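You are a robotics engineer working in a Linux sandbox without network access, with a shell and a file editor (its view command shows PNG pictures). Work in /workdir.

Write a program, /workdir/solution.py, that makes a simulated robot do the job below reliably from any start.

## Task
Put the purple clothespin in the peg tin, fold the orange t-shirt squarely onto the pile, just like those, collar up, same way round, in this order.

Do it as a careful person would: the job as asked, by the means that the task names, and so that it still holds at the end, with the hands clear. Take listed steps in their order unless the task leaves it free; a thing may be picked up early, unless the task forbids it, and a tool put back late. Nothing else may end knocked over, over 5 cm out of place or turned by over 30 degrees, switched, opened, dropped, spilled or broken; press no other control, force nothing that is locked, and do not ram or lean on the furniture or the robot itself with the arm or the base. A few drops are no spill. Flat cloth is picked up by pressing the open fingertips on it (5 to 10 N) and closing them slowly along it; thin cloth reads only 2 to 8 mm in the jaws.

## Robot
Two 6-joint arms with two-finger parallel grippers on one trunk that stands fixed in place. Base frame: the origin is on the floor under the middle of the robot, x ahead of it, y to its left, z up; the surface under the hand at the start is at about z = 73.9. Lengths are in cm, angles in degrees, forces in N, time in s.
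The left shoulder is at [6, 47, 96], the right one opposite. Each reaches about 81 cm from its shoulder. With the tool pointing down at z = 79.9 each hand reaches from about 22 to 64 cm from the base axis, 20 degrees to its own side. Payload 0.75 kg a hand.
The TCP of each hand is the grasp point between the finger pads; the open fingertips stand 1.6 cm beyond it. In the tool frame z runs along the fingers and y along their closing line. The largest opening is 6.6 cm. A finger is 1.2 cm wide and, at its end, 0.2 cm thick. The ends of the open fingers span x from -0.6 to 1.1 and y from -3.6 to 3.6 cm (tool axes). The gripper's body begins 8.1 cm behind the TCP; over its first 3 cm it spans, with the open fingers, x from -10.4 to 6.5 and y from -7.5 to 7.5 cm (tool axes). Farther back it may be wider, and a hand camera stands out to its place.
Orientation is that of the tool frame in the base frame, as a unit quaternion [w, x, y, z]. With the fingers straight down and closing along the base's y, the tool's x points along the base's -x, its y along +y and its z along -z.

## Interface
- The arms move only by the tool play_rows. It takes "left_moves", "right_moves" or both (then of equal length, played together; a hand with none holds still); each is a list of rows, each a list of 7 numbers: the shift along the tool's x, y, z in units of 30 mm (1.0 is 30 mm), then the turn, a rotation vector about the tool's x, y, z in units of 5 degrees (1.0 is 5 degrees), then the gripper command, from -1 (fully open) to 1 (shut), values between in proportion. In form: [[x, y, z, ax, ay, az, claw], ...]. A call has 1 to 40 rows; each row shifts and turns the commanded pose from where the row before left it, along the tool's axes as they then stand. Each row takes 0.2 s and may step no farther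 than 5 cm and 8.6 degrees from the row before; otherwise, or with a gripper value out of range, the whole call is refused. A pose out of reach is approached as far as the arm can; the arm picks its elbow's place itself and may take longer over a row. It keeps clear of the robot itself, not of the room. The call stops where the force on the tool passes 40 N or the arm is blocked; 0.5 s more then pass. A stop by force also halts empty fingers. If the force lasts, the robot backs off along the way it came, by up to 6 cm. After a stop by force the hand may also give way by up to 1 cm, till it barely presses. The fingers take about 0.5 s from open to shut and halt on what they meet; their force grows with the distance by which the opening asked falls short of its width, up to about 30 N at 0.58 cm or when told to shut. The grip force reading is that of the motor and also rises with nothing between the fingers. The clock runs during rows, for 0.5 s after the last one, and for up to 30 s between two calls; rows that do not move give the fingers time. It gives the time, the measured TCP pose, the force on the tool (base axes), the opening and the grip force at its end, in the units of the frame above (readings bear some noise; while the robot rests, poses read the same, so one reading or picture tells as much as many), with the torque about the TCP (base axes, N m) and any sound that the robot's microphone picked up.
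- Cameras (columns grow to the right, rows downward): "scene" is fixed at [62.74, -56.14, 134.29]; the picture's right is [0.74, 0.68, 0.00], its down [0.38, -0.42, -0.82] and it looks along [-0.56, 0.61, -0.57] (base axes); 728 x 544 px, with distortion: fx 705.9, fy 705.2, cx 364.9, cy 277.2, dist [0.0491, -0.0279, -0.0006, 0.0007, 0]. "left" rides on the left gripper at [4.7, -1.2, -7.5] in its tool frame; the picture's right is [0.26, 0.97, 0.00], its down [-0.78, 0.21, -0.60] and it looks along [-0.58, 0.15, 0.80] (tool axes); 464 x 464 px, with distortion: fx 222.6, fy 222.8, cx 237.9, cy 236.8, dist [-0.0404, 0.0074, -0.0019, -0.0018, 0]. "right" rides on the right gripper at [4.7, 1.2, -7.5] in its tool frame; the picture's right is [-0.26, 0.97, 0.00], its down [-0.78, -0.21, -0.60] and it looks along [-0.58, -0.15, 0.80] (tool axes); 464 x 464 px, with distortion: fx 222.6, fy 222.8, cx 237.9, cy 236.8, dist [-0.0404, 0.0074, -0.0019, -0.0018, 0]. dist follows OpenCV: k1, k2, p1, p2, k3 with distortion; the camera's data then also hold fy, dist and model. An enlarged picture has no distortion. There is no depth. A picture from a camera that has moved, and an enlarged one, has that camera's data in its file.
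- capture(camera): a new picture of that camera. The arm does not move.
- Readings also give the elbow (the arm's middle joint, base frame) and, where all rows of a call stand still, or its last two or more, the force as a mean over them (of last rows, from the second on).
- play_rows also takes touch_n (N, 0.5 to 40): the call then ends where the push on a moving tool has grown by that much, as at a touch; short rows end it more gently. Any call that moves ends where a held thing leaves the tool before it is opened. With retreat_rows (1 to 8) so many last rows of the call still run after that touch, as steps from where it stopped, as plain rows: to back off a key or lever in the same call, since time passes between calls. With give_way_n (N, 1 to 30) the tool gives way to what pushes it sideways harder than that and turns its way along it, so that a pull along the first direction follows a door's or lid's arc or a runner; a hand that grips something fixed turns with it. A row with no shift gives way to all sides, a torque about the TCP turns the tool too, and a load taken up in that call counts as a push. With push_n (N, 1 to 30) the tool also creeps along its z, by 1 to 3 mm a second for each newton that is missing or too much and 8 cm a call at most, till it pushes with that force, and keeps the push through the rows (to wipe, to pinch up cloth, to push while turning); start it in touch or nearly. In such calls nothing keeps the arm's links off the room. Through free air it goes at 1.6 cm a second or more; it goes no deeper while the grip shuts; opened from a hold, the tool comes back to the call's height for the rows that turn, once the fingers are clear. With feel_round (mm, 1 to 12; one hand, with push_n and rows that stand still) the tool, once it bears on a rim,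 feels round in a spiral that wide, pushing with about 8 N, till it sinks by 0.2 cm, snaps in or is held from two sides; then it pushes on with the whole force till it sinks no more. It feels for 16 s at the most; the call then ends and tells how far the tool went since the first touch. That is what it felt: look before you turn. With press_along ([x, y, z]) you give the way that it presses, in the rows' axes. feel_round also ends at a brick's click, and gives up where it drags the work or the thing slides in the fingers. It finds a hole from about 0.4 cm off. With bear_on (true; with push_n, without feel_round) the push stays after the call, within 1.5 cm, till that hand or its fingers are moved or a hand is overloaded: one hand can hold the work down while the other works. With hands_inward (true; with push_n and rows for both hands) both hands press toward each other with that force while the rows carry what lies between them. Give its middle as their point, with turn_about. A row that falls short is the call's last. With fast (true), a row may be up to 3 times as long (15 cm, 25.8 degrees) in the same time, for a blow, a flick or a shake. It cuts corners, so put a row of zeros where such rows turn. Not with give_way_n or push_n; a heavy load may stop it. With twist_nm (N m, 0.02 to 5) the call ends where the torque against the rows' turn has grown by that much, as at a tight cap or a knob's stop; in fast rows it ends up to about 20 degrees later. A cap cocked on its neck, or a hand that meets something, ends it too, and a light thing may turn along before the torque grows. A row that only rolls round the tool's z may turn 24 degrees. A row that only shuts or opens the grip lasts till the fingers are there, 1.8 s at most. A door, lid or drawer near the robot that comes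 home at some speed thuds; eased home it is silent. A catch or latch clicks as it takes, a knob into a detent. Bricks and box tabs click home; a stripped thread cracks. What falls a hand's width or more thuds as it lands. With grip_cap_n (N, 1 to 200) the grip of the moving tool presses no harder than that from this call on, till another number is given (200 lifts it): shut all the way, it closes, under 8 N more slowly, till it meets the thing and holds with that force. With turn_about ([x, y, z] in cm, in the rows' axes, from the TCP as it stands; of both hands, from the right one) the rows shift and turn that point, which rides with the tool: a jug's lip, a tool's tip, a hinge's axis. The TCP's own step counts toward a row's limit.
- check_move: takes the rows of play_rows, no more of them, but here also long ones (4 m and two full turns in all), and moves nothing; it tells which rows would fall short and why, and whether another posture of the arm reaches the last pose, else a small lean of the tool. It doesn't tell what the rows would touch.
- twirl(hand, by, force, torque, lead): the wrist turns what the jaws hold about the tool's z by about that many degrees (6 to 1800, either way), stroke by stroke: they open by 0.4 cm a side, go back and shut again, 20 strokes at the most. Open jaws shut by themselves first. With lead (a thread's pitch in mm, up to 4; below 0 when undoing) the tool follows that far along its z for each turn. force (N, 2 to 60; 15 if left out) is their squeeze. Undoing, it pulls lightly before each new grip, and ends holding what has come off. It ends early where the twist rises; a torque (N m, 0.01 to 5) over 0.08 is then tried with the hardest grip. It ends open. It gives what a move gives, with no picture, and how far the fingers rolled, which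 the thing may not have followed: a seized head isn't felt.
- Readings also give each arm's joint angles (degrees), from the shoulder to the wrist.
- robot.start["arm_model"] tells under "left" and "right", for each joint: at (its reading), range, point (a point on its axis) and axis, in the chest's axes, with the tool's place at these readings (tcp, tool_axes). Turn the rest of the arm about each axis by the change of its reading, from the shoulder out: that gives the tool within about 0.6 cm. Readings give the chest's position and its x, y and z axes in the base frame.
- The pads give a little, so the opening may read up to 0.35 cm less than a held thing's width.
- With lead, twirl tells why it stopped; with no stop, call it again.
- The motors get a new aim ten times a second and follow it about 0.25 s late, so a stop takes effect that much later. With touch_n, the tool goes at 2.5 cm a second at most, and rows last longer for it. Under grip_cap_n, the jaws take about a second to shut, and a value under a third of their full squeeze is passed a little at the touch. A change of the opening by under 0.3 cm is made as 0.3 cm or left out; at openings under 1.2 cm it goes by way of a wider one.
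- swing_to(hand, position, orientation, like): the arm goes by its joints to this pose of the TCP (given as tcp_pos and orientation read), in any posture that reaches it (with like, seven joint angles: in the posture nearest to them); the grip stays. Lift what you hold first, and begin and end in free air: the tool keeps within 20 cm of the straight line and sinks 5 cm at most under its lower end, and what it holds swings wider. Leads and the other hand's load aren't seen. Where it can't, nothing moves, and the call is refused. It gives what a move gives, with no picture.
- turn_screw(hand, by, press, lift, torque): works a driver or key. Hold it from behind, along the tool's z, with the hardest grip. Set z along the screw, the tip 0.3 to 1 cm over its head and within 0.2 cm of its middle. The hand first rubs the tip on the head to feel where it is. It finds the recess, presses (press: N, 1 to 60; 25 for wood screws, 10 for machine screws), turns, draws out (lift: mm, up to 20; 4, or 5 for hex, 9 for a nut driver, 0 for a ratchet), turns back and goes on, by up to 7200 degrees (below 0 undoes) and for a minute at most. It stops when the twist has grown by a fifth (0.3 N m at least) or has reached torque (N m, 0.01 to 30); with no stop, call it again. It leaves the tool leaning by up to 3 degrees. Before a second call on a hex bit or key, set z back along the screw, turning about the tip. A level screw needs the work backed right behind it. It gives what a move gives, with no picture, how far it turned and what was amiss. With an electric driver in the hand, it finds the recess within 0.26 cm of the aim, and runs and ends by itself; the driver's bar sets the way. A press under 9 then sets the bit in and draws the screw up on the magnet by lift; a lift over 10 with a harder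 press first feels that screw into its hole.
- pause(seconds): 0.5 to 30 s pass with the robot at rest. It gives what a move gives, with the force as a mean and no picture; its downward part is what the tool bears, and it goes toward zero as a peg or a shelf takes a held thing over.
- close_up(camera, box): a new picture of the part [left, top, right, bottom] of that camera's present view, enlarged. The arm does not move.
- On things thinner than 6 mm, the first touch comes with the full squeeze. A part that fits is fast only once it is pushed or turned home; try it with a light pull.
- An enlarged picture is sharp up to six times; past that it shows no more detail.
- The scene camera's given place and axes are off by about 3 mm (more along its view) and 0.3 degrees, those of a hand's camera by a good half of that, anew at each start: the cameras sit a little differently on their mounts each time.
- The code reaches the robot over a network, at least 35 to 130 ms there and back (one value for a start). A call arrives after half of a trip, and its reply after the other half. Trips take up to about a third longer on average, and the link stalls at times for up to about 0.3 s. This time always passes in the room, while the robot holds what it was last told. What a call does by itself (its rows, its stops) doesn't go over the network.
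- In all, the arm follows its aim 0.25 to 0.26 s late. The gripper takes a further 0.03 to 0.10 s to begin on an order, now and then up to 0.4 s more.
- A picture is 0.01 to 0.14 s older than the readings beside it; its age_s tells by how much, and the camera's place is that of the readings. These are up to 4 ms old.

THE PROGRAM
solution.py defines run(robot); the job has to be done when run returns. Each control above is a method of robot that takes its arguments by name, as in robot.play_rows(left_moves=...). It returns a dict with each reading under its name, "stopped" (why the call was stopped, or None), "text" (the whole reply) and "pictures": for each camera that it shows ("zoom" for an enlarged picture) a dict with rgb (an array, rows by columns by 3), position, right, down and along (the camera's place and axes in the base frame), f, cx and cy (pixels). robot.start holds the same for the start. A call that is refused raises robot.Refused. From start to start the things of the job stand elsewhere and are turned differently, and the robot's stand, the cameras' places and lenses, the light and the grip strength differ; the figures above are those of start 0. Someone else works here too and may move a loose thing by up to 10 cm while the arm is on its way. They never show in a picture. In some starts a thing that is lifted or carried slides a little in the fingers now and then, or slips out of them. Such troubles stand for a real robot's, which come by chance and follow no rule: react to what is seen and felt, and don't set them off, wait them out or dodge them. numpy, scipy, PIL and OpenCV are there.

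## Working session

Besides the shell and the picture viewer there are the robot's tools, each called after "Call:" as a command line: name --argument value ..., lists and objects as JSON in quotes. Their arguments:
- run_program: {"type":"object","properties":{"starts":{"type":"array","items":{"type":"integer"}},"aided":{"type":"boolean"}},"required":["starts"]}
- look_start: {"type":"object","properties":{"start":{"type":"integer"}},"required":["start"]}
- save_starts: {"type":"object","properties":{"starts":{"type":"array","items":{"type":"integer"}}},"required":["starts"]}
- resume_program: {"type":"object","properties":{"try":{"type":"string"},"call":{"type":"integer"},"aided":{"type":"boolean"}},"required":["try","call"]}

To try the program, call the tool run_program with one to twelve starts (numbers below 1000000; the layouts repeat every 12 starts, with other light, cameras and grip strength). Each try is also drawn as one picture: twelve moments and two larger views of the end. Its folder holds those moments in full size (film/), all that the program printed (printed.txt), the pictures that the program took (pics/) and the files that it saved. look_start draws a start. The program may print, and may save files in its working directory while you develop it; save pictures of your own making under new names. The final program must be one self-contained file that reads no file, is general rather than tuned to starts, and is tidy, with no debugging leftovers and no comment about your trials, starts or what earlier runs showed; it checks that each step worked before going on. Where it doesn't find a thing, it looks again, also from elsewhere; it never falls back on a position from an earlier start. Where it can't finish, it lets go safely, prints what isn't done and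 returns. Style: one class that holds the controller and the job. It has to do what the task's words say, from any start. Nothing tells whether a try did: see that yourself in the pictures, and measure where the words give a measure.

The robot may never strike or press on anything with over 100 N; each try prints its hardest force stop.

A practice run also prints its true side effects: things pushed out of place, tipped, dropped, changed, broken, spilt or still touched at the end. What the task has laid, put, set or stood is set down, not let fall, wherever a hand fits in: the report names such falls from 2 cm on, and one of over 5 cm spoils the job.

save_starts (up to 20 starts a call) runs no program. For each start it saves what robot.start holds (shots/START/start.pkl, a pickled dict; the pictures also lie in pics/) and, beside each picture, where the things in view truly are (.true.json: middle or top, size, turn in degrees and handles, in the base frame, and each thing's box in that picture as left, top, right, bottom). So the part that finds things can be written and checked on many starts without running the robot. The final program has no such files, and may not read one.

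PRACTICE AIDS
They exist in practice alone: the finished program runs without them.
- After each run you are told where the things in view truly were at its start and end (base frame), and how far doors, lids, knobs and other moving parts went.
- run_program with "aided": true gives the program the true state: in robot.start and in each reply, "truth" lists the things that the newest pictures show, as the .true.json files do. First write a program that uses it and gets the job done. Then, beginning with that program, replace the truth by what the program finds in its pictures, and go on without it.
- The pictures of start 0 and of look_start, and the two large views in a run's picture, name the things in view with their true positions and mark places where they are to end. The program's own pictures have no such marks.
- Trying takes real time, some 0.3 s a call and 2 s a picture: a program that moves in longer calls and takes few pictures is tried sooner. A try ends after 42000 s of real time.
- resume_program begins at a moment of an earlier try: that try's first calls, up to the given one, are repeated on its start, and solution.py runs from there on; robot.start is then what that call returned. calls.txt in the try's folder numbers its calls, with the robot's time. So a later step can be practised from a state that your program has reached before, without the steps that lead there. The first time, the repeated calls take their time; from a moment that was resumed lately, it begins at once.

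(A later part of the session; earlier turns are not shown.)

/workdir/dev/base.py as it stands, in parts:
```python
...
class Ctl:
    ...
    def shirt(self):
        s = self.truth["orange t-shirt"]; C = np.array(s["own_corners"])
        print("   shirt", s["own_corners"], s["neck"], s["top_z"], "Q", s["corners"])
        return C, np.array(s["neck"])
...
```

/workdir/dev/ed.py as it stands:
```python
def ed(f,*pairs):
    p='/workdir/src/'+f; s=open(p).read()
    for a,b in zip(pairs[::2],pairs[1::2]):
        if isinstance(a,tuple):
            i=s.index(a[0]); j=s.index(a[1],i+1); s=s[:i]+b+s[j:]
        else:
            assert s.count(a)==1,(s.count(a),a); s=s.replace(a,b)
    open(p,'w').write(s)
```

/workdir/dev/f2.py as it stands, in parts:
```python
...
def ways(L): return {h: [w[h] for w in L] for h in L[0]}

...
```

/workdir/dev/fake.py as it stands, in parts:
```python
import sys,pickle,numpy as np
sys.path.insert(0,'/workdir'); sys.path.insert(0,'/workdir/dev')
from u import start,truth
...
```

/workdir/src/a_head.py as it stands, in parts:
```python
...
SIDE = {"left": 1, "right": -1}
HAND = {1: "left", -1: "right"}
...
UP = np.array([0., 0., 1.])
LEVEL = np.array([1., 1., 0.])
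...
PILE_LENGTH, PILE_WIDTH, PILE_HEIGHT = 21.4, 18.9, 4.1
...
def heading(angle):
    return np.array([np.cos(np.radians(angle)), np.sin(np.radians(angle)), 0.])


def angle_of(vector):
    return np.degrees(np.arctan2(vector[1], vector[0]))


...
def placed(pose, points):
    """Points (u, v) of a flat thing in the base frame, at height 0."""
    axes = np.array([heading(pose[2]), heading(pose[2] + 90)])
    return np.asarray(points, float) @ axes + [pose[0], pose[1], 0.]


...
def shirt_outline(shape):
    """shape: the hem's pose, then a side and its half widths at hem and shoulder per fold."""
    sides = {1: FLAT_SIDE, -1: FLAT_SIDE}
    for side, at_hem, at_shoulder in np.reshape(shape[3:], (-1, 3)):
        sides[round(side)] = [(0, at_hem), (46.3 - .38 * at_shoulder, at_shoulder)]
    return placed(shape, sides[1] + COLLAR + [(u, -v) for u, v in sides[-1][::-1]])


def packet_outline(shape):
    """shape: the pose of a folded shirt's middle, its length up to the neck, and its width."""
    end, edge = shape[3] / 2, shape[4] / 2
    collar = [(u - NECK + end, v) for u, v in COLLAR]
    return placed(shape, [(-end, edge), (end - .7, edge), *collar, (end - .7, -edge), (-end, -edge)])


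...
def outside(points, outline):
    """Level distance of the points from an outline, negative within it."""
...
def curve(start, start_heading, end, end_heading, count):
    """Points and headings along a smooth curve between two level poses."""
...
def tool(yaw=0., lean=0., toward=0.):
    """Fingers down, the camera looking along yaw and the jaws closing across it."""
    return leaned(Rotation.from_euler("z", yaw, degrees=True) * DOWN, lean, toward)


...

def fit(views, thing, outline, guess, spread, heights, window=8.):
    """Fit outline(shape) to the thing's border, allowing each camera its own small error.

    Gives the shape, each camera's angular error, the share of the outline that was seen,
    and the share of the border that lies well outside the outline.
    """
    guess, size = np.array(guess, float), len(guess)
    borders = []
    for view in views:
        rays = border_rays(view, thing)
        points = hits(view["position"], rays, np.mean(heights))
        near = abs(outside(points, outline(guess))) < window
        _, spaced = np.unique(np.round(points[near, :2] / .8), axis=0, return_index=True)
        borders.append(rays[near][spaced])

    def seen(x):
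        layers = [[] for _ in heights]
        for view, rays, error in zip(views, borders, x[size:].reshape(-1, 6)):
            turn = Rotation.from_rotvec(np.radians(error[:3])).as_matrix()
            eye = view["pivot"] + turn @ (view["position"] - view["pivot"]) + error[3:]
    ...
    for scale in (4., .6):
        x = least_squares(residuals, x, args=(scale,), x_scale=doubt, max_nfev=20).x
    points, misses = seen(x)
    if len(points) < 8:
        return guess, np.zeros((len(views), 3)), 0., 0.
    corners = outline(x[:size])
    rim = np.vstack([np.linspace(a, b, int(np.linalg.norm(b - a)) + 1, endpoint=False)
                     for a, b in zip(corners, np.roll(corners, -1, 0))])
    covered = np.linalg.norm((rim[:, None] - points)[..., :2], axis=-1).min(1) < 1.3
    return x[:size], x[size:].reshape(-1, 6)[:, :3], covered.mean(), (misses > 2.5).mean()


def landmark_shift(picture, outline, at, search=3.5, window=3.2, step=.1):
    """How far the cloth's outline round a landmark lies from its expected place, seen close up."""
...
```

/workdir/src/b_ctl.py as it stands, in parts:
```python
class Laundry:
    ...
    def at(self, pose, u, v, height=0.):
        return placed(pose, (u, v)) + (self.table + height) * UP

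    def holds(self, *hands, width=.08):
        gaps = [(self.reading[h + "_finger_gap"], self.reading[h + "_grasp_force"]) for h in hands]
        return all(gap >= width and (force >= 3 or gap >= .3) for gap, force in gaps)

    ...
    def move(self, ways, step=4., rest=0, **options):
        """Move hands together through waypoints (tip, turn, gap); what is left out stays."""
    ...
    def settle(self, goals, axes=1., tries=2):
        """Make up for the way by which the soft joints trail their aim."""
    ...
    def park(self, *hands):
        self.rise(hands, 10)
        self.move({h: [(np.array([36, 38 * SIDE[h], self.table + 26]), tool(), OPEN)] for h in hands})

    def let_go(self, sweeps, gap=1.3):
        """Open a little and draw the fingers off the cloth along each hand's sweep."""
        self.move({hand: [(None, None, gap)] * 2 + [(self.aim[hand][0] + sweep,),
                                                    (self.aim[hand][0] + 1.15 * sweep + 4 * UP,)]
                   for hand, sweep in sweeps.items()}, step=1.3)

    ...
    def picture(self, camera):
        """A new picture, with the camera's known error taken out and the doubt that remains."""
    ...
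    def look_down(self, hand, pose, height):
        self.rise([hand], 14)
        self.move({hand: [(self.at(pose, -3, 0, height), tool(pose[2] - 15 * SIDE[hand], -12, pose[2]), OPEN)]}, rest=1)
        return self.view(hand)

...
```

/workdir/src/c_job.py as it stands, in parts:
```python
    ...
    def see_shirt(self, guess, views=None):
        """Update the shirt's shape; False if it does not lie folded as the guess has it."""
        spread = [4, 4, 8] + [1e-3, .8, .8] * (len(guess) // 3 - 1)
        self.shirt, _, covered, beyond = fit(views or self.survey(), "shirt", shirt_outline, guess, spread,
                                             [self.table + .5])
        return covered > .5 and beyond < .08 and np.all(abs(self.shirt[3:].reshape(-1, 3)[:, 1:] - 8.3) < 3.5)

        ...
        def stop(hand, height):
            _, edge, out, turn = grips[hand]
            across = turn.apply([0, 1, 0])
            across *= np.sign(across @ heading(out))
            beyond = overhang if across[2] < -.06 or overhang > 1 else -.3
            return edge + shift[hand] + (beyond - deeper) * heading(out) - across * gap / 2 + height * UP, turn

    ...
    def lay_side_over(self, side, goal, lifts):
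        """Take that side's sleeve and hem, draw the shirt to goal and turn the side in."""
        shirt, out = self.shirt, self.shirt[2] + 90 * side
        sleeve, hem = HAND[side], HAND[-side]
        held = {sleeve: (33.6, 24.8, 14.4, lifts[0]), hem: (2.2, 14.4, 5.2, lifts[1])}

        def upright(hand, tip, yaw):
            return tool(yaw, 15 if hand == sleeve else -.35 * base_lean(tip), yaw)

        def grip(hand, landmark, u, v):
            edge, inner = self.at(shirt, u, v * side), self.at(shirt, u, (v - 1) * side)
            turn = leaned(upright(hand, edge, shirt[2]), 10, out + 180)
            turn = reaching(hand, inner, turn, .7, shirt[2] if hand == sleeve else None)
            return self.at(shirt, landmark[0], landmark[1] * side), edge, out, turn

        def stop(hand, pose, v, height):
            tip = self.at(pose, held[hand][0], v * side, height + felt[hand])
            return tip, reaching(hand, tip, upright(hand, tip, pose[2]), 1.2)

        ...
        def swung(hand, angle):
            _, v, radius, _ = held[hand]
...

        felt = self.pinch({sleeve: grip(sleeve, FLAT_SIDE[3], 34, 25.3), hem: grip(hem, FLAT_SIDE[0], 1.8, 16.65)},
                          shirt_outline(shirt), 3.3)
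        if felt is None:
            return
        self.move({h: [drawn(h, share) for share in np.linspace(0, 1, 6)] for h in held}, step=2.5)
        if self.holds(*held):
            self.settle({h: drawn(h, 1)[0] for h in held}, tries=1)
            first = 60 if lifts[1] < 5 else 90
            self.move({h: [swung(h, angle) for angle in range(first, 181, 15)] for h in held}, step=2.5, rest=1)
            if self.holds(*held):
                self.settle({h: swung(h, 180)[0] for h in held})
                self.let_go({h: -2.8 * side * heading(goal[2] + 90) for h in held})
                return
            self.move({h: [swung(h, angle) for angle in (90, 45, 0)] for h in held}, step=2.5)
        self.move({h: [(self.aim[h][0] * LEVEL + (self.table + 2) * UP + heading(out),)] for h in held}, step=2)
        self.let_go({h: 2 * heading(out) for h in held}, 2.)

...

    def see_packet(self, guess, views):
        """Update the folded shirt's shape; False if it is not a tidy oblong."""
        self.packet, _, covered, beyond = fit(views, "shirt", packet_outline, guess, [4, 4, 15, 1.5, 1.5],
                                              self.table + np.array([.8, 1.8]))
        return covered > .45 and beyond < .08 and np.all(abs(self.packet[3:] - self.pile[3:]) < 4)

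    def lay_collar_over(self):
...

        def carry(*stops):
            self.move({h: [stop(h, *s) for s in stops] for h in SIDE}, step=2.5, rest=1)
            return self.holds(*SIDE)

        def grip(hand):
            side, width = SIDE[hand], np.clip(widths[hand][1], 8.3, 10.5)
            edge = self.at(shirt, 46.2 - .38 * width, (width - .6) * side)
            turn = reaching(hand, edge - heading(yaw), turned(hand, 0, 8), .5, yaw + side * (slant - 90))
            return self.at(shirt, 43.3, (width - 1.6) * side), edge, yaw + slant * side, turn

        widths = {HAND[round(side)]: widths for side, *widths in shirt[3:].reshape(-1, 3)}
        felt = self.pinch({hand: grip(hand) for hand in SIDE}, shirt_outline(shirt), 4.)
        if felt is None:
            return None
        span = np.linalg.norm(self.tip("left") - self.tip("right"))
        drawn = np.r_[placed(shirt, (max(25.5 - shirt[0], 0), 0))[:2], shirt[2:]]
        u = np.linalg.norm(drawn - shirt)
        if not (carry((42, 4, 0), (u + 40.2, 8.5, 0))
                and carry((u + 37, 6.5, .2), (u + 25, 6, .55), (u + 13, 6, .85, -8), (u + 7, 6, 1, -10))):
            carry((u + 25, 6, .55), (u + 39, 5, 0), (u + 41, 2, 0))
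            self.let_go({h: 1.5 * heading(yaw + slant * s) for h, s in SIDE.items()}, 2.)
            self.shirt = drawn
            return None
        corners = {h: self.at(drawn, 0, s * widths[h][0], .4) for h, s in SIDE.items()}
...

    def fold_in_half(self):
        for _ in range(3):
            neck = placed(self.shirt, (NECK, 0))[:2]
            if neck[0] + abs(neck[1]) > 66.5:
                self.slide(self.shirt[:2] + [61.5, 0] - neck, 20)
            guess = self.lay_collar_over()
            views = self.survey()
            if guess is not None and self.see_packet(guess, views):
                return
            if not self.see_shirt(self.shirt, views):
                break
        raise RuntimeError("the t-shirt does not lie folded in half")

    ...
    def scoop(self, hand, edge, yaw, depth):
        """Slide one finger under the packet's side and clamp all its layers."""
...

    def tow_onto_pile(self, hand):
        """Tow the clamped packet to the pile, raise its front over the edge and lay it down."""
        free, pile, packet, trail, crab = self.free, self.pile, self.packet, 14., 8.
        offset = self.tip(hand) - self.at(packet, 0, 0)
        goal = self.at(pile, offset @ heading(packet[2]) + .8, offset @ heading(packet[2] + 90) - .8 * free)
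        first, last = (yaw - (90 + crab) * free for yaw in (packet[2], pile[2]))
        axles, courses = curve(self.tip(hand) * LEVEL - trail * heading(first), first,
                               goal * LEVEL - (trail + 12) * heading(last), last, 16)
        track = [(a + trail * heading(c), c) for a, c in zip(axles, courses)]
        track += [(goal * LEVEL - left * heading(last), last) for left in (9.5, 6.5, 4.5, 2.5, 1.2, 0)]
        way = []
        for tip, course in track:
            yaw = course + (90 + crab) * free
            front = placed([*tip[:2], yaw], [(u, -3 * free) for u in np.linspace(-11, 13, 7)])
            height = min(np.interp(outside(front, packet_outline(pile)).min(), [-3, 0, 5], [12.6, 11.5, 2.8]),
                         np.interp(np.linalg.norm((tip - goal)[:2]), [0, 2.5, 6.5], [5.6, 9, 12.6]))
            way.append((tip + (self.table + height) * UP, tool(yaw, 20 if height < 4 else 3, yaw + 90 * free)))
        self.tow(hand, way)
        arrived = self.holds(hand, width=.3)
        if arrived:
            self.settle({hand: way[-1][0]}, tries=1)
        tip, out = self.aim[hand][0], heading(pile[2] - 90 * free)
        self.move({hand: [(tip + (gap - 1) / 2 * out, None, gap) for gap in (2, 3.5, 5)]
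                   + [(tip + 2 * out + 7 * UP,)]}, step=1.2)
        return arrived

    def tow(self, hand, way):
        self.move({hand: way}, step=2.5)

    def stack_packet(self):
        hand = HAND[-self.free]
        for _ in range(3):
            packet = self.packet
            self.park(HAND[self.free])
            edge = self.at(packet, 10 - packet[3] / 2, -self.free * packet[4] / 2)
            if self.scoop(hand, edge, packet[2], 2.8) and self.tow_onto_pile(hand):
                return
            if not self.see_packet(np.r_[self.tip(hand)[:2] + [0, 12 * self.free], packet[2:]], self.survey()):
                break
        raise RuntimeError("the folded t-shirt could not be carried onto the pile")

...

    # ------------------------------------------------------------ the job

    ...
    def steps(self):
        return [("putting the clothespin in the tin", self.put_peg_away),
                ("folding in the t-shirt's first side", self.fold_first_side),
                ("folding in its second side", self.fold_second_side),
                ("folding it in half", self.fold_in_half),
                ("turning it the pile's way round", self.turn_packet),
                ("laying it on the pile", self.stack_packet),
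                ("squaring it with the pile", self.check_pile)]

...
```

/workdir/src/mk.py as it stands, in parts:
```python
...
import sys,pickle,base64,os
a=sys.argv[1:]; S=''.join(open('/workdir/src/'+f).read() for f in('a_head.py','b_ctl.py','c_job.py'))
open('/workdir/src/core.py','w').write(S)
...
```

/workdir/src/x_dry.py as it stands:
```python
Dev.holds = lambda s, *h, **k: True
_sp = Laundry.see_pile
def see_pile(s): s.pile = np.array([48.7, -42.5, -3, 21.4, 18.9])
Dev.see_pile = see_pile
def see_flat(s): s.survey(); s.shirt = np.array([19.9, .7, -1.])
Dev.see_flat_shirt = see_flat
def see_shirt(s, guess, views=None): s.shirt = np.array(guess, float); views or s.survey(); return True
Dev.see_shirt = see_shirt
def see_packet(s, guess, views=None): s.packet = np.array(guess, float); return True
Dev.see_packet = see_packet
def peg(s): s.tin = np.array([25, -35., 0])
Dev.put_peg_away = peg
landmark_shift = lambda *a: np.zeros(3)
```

View /workdir/pics/a.png

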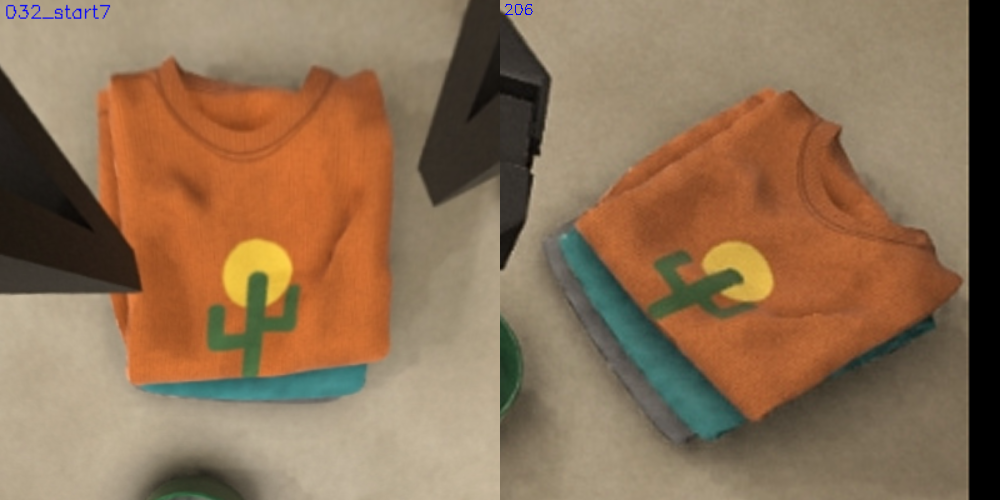

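```bash
cd /workdir/dev && cat > /tmp/e.py <<'E'
import sys; sys.path.insert(0,'/workdir/dev')
from ed import ed
ed('a_head.py',
"def fit(views, thing, outline, guess, spread, heights, window=8.):","def fit(views, thing, outline, guess, spread, heights, window=8., least_x=0.):",
"near = abs(outside(points, outline(guess))) < window","near = (abs(outside(points, outline(guess))) < window) & (points[:, 0] > least_x)",
'''    covered = np.linalg.norm((rim[:, None] - points)[..., :2], axis=-1).min(1) < 1.3
''','''    covered = np.linalg.norm((rim[rim[:, 0] > least_x, None] - points)[..., :2], axis=-1).min(1) < 1.3
''')
ed('b_ctl.py',
'''    def let_go(self''','''    def carry(self, ways, committed):
        """Carry cloth through the waypoints; False if it had to be taken back the same way.

        That happens when a hand loses it before the waypoint committed; later it falls into place.
        """
        self.move(ways, step=2.5, rest=1)
        if self.holds(*ways):
            return True
        hand = next(iter(ways))
        reached = np.argmin([np.linalg.norm(stop[0] - self.tip(hand)) for stop in ways[hand]])
        self.move({h: way[reached::1 if reached >= committed else -1] for h, way in ways.items()}, step=2.5)
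        return reached >= committed

    def let_go(self''')
ed('c_job.py',
'''                                             [self.table + .5])
''','''                                             [self.table + .5], least_x=0 if len(guess) == 3 else 26)
''',
"hem: (2.2, 14.4, 5.2, lifts[1])","hem: (2.2, 14.4, 5.6, lifts[1])",
("            first = 60 if","        self.move({h: [(self.aim[h][0] * LEVEL + (self.table + 2)"),
'''            angles = range(60 if lifts[1] < 5 else 90, 181, 15)
            if self.carry({h: [swung(h, angle) for angle in angles] for h in held}, angles.index(150)):
                self.settle({h: swung(h, 180)[0] for h in held})
                self.let_go({h: -2.8 * side * heading(goal[2] + 90) for h in held})
                return
            self.move({h: [swung(h, angle) for angle in (45, 0)] for h in held}, step=2.5)
''',
("        def carry(*stops):","        def grip(hand):"),
'''        def ways(*stops):
            return {hand: [stop(hand, *s) for s in stops] for hand in SIDE}

''',
("        drawn = np.r_[placed(shirt, (max(25.5","    def fold_in_half"),
'''        u = 29 - shirt[0]
        self.shirt = drawn = np.r_[placed(shirt, (u, 0))[:2], shirt[2:]]
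        self.move(ways((42, 4, 0), (u + 38, 11.5, 0)), step=2.5, rest=1)
        if not (self.holds(*SIDE) and self.carry(ways((u + 34, 6.5, .2), (u + 25, 6, .5), (u + 13, 6, .85, -8),
                                                      (u + 6, 6, 1, -10)), 3)):
            self.move(ways((u + 37, 2, 0)), step=2.5)
            self.let_go({h: 1.5 * heading(yaw + slant * s) for h, s in SIDE.items()}, 2.)
            return None
        corners = {h: self.at(drawn, 0, s * widths[h][0], .4) for h, s in SIDE.items()}
        hem = np.mean([corner + landmark_shift(self.picture(h), shirt_outline(drawn), corner, 5)
                       for h, corner in corners.items()], 0) - self.at(shirt, 0, 0)
        u, v = hem @ heading(yaw) - 3.8, hem @ heading(yaw + 90) - .5 * self.free
        self.carry(ways((u + 1.5, 4.5, 1, -15, v), (u, 2.2, 1, -18, v)), 0)
        self.settle({h: stop(h, u, 2.2, 1, -18, v)[0] for h in SIDE})
        self.let_go({h: 2.4 * heading(yaw + (190 - slant) * s) for h, s in SIDE.items()}, 1.6)
        return np.r_[placed(shirt, (u + 9, v))[:2], yaw + 180, PILE_LENGTH, 18.3]

''',
"if neck[0] + abs(neck[1]) > 66.5:","if neck[0] + .7 * abs(neck[1]) > 66.5:",
"self.shirt[:2] + [61.5, 0] - neck","self.shirt[:2] + [63.5, 0] - neck",
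'''    def see_packet(self, guess, views):''','''    def see_packet(self, guess, views, height=0.):''',
"self.table + np.array([.8, 1.8]))","self.table + height + np.array([.8, 1.8]))",
("    def tow_onto_pile","    # ------------------------------------------------------------ the job"),
'''    def tow_onto_pile(self, hand):
        """Tow the clamped packet to the pile, raise its front over the edge and lay it down."""
        free, pile, packet, trail, crab = self.free, self.pile, self.packet, 14., 8.
        offset = self.tip(hand) - self.at(packet, 0, 0)
        offset = np.array([offset @ heading(packet[2]) + .4, offset @ heading(packet[2] + 90) - .6 * free])
        start, goal = self.tip(hand) * LEVEL, placed(pile, offset)
        straight = min(12, np.linalg.norm(goal - start) / 2)
        first, last = (yaw - (90 + crab) * free for yaw in (packet[2], pile[2]))
        axles, courses = curve(start - trail * heading(first), first, goal - (trail + straight) * heading(last), last, 16)
        track = [(a + trail * heading(c), c) for a, c in zip(axles, courses)]
        track += [(goal - share * straight * heading(last), last) for share in (.8, .55, .38, .2, .1, 0)]
        way = []
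        for tip, course in track:
            yaw = course + (90 + crab) * free
            front = placed([*tip[:2], yaw], [(u, -3 * free) for u in np.linspace(-11, 13, 7)])
            height = min(np.interp(outside(front, packet_outline(pile)).min(), [-3, 0, 5], [12.6, 11.5, 2.8]),
                         np.interp(np.linalg.norm(tip - goal), [0, 2.5, 6.5], [5.6, 9, 12.6]))
            way.append((tip + (self.table + height) * UP, tool(yaw, 20 if height < 4 else 3, yaw + 90 * free)))
        if self.move({hand: way}, step=2.5):
            self.settle({hand: way[-1][0]}, tries=1)
        tip, turn = self.aim[hand]
        yaw = angle_of(turn.apply([-1, 0, 0]))
        out = heading(yaw - 90 * free)
        self.packet = np.r_[placed([*tip[:2], yaw], -offset)[:2], yaw, packet[3:]]
        self.move({hand: [(tip + (gap - 1) / 2 * out, None, gap) for gap in (2, 3.5, 5)]
                   + [(tip + 2 * out + 7 * UP,)]}, step=1.2)

    def stack_packet(self):
        hand = HAND[-self.free]
        self.park(HAND[self.free])
        for _ in range(4):
            if np.linalg.norm(self.packet[:2] - self.pile[:2]) < 9:
                return
            if not self.see_packet(self.packet, [self.look_down(hand, self.packet, height) for height in (22, 11)]):
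                break
            edge = self.at(self.packet, 10 - self.packet[3] / 2, -self.free * self.packet[4] / 2)
            edge[2] += PILE_HEIGHT * (outside(edge[None], packet_outline(self.pile))[0] < 2)
            if self.scoop(hand, edge, self.packet[2], 2.8):
                self.tow_onto_pile(hand)
        raise RuntimeError("the folded t-shirt could not be carried onto the pile")

    def smooth_pile(self):
        """Pat down the side that was clamped, and measure the shirt against the pile."""
        hand, turn = HAND[-self.free], tool(self.pile[2])
        spots = [self.at(self.pile, u, -6 * self.free, PILE_HEIGHT) for u in (0, 4.5, -4)]
        self.move({hand: [(spot + height * UP, turn, 2.5) for spot in spots for height in (7, .8, .8, 6.5)]}, step=1.6)
        tidy = self.see_packet(self.pile, [self.look_down(hand, self.pile, height) for height in (15, 24)], PILE_HEIGHT)
        sides = np.array([(.5, 0), (0, .5), (-.5, 0), (0, -.5)])
        misses = outside(placed(self.packet, sides * self.packet[3:]), packet_outline(self.pile))
        if not tidy or abs(misses).max() > 2.5 or abs(self.packet[2] - self.pile[2]) > 12:
            raise RuntimeError("the t-shirt does not lie square on the pile")

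''',
'("squaring it with the pile", self.check_pile)','("making it smooth and square there", self.smooth_pile)')
E
python3 /tmp/e.py && cd .. && sed -i 's/def see_packet(s, guess, views=None)/def see_packet(s, guess, views=None, h=0)/' src/x_dry.py && X=x_dry.py python3 src/mk.py dev && python3 dev/fake.py 7 && grep "carry\|PRINT\|lay_collar\|smooth\|tow_" /tmp/log.txt | cut -c1-200; python3 src/mk.py dev
```

```text
30 carry<lay_side_over t=0.0 | l [ 26.3 -12.2 77.3] d=[0.1 0. 0.2] l=11 F=[0 0 0] g=0.3/0 | r [57.5 -5. 77.1] d=[-0.1 -0. 0.2] l=25 F=[0 0 0] g=0.3/0
47 carry<lay_side_over t=0.0 | l [54.1 -2.5 77.3] d=[0. 0. 0.2] l=33 F=[0 0 0] g=0.3/0 | r [22.7 4.7 77.3] d=[-0. -0. 0.2] l=8 F=[0 0 0] g=0.3/0
54 pinch<lay_collar_over t=0.0 | l [62.2 9.4 77.4] d=[0. 0. 0.2] l=33 F=[0 0 0] g=6.0/0 | r [62.1 -6.5 77.4] d=[-0. -0. 0.2] l=37 F=[0 0 0] g=6.0/0
57 pinch<lay_collar_over t=0.0 | l [62.2 9.4 75.9] d=[0. 0. 0.2] l=33 F=[0 0 0] g=4.0/0 | r [62.1 -6.5 75.9] d=[-0. -0. 0.2] l=37 F=[0 0 0] g=4.0/0
61 pinch<lay_collar_over t=0.0 | l [62.2 9.4 75.9] d=[0.1 0.1 0.6] l=33 F=[0 0 6] g=0.3/0 | r [62.1 -6.5 75.9] d=[ 0. -0.1 0.6] l=37 F=[0 0 6] g=0.3/0
62 pinch<lay_collar_over t=0.0 | l [62.2 9.5 78.9] d=[0.1 0.1 0.6] l=33 F=[0 0 0] g=0.3/0 | r [62.1 -6.5 78.9] d=[ 0. -0.1 0.6] l=37 F=[0 0 0] g=0.3/0
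63 lay_collar_over<fold_in_half t=0.0 | l [67.1 9.6 87.3] d=[0.1 0.1 0.2] l=38 F=[0 0 0] g=0.3/0 | r [67. -6.6 87.3] d=[ 0. -0.1 0.2] l=42 F=[0 0 0] g=0.3/0
64 carry<lay_collar_over t=0.0 | l [35.1 9.6 81.8] d=[0.1 0.1 0.2] l=33 F=[0 0 0] g=0.3/0 | r [35. -6.6 81.8] d=[ 0. -0.1 0.2] l=33 F=[0 0 0] g=0.3/0
65 lay_collar_over<fold_in_half left t=
66 lay_collar_over<fold_in_half right t=
67 carry<lay_collar_over t=0.0 | l [25.3 9.1 78. ] d=[0.1 0.1 0.2] l=36 F=[0 0 0] g=0.3/0 | r [25.2 -7.1 78. ] d=[ 0. -0.1 0.2] l=36 F=[0 0 0] g=0.3/0
68 let_go<lay_collar_over t=0.0 | l [22.8 10.4 82. ] d=[0.1 0.1 0.2] l=36 F=[0 0 0] g=1.5999999999999999/0 | r [22.8 -8.4 82. ] d=[ 0. -0.1 0.2] l=36 F=[0 0 0] g=1.5999999999999999/0
74 pinch<tow_round t=0.0 | l [44.1 1.1 77.2] d=[0.1 0.1 0.2] l=7 F=[0 0 0] g=6.0/0
76 pinch<tow_round t=0.0 | l [44.1 1.1 75.7] d=[0.1 0.1 0.2] l=7 F=[0 0 0] g=4.6/0
79 pinch<tow_round t=0.0 | l [44.1 1.1 75.7] d=[0.1 0.1 0.6] l=7 F=[0 0 6] g=0.3/0
80 pinch<tow_round t=0.0 | l [44.1 1.1 78.7] d=[0.1 0.1 0.6] l=7 F=[0 0 0] g=0.3/0
81 tow_round<turn_packet t=0.0 | l [36. 20.8 77.1] d=[ 2.3 10.5 0.2] l=0 F=[0 0 0] g=0.3/0
82 tow_round<turn_packet t=0.0 | l [33.7 10.4 77.1] d=[0.1 0.1 0.2] l=0 F=[0 0 0] g=0.3/0
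83 let_go<tow_round t=0.0 | l [31.5 9.8 81.1] d=[0.1 0.1 0.2] l=0 F=[0 0 0] g=2.0/0
98 tow_onto_pile<stack_packet t=0.0 | r [ 48.9 -44.2 85. ] d=[0.9 4.4 5.5] l=3 F=[0 0 0] g=0.3/0
99 tow_onto_pile<stack_packet t=0.0 | r [ 48. -48.7 79.7] d=[ 0. -0.1 0.2] l=3 F=[0 0 0] g=0.3/0
100 tow_onto_pile<stack_packet t=0.0 | r [ 47.9 -50.7 86.7] d=[ 0. -0.1 0.2] l=3 F=[0 0 0] g=5.0/0
STAGE 6 smooth_pile call 100 table 73.9 squint w=1
101 smooth_pile t=0.0 | r [ 44.4 -48.4 84.7] d=[ 0. -0.1 0.2] l=0 F=[0 0 0] g=2.5/0
103 look_down<smooth_pile t=0.0 | r [ 45.7 -42.4 89.1] d=[ 0. -0.1 0.2] l=12 F=[0 0 0] g=6.6/0
104 look_down<smooth_pile right t=
105 look_down<smooth_pile t=0.0 | r [ 45.7 -42.4 98.1] d=[ 0. -0.1 0.2] l=12 F=[0 0 0] g=6.6/0
106 look_down<smooth_pile right t=
```

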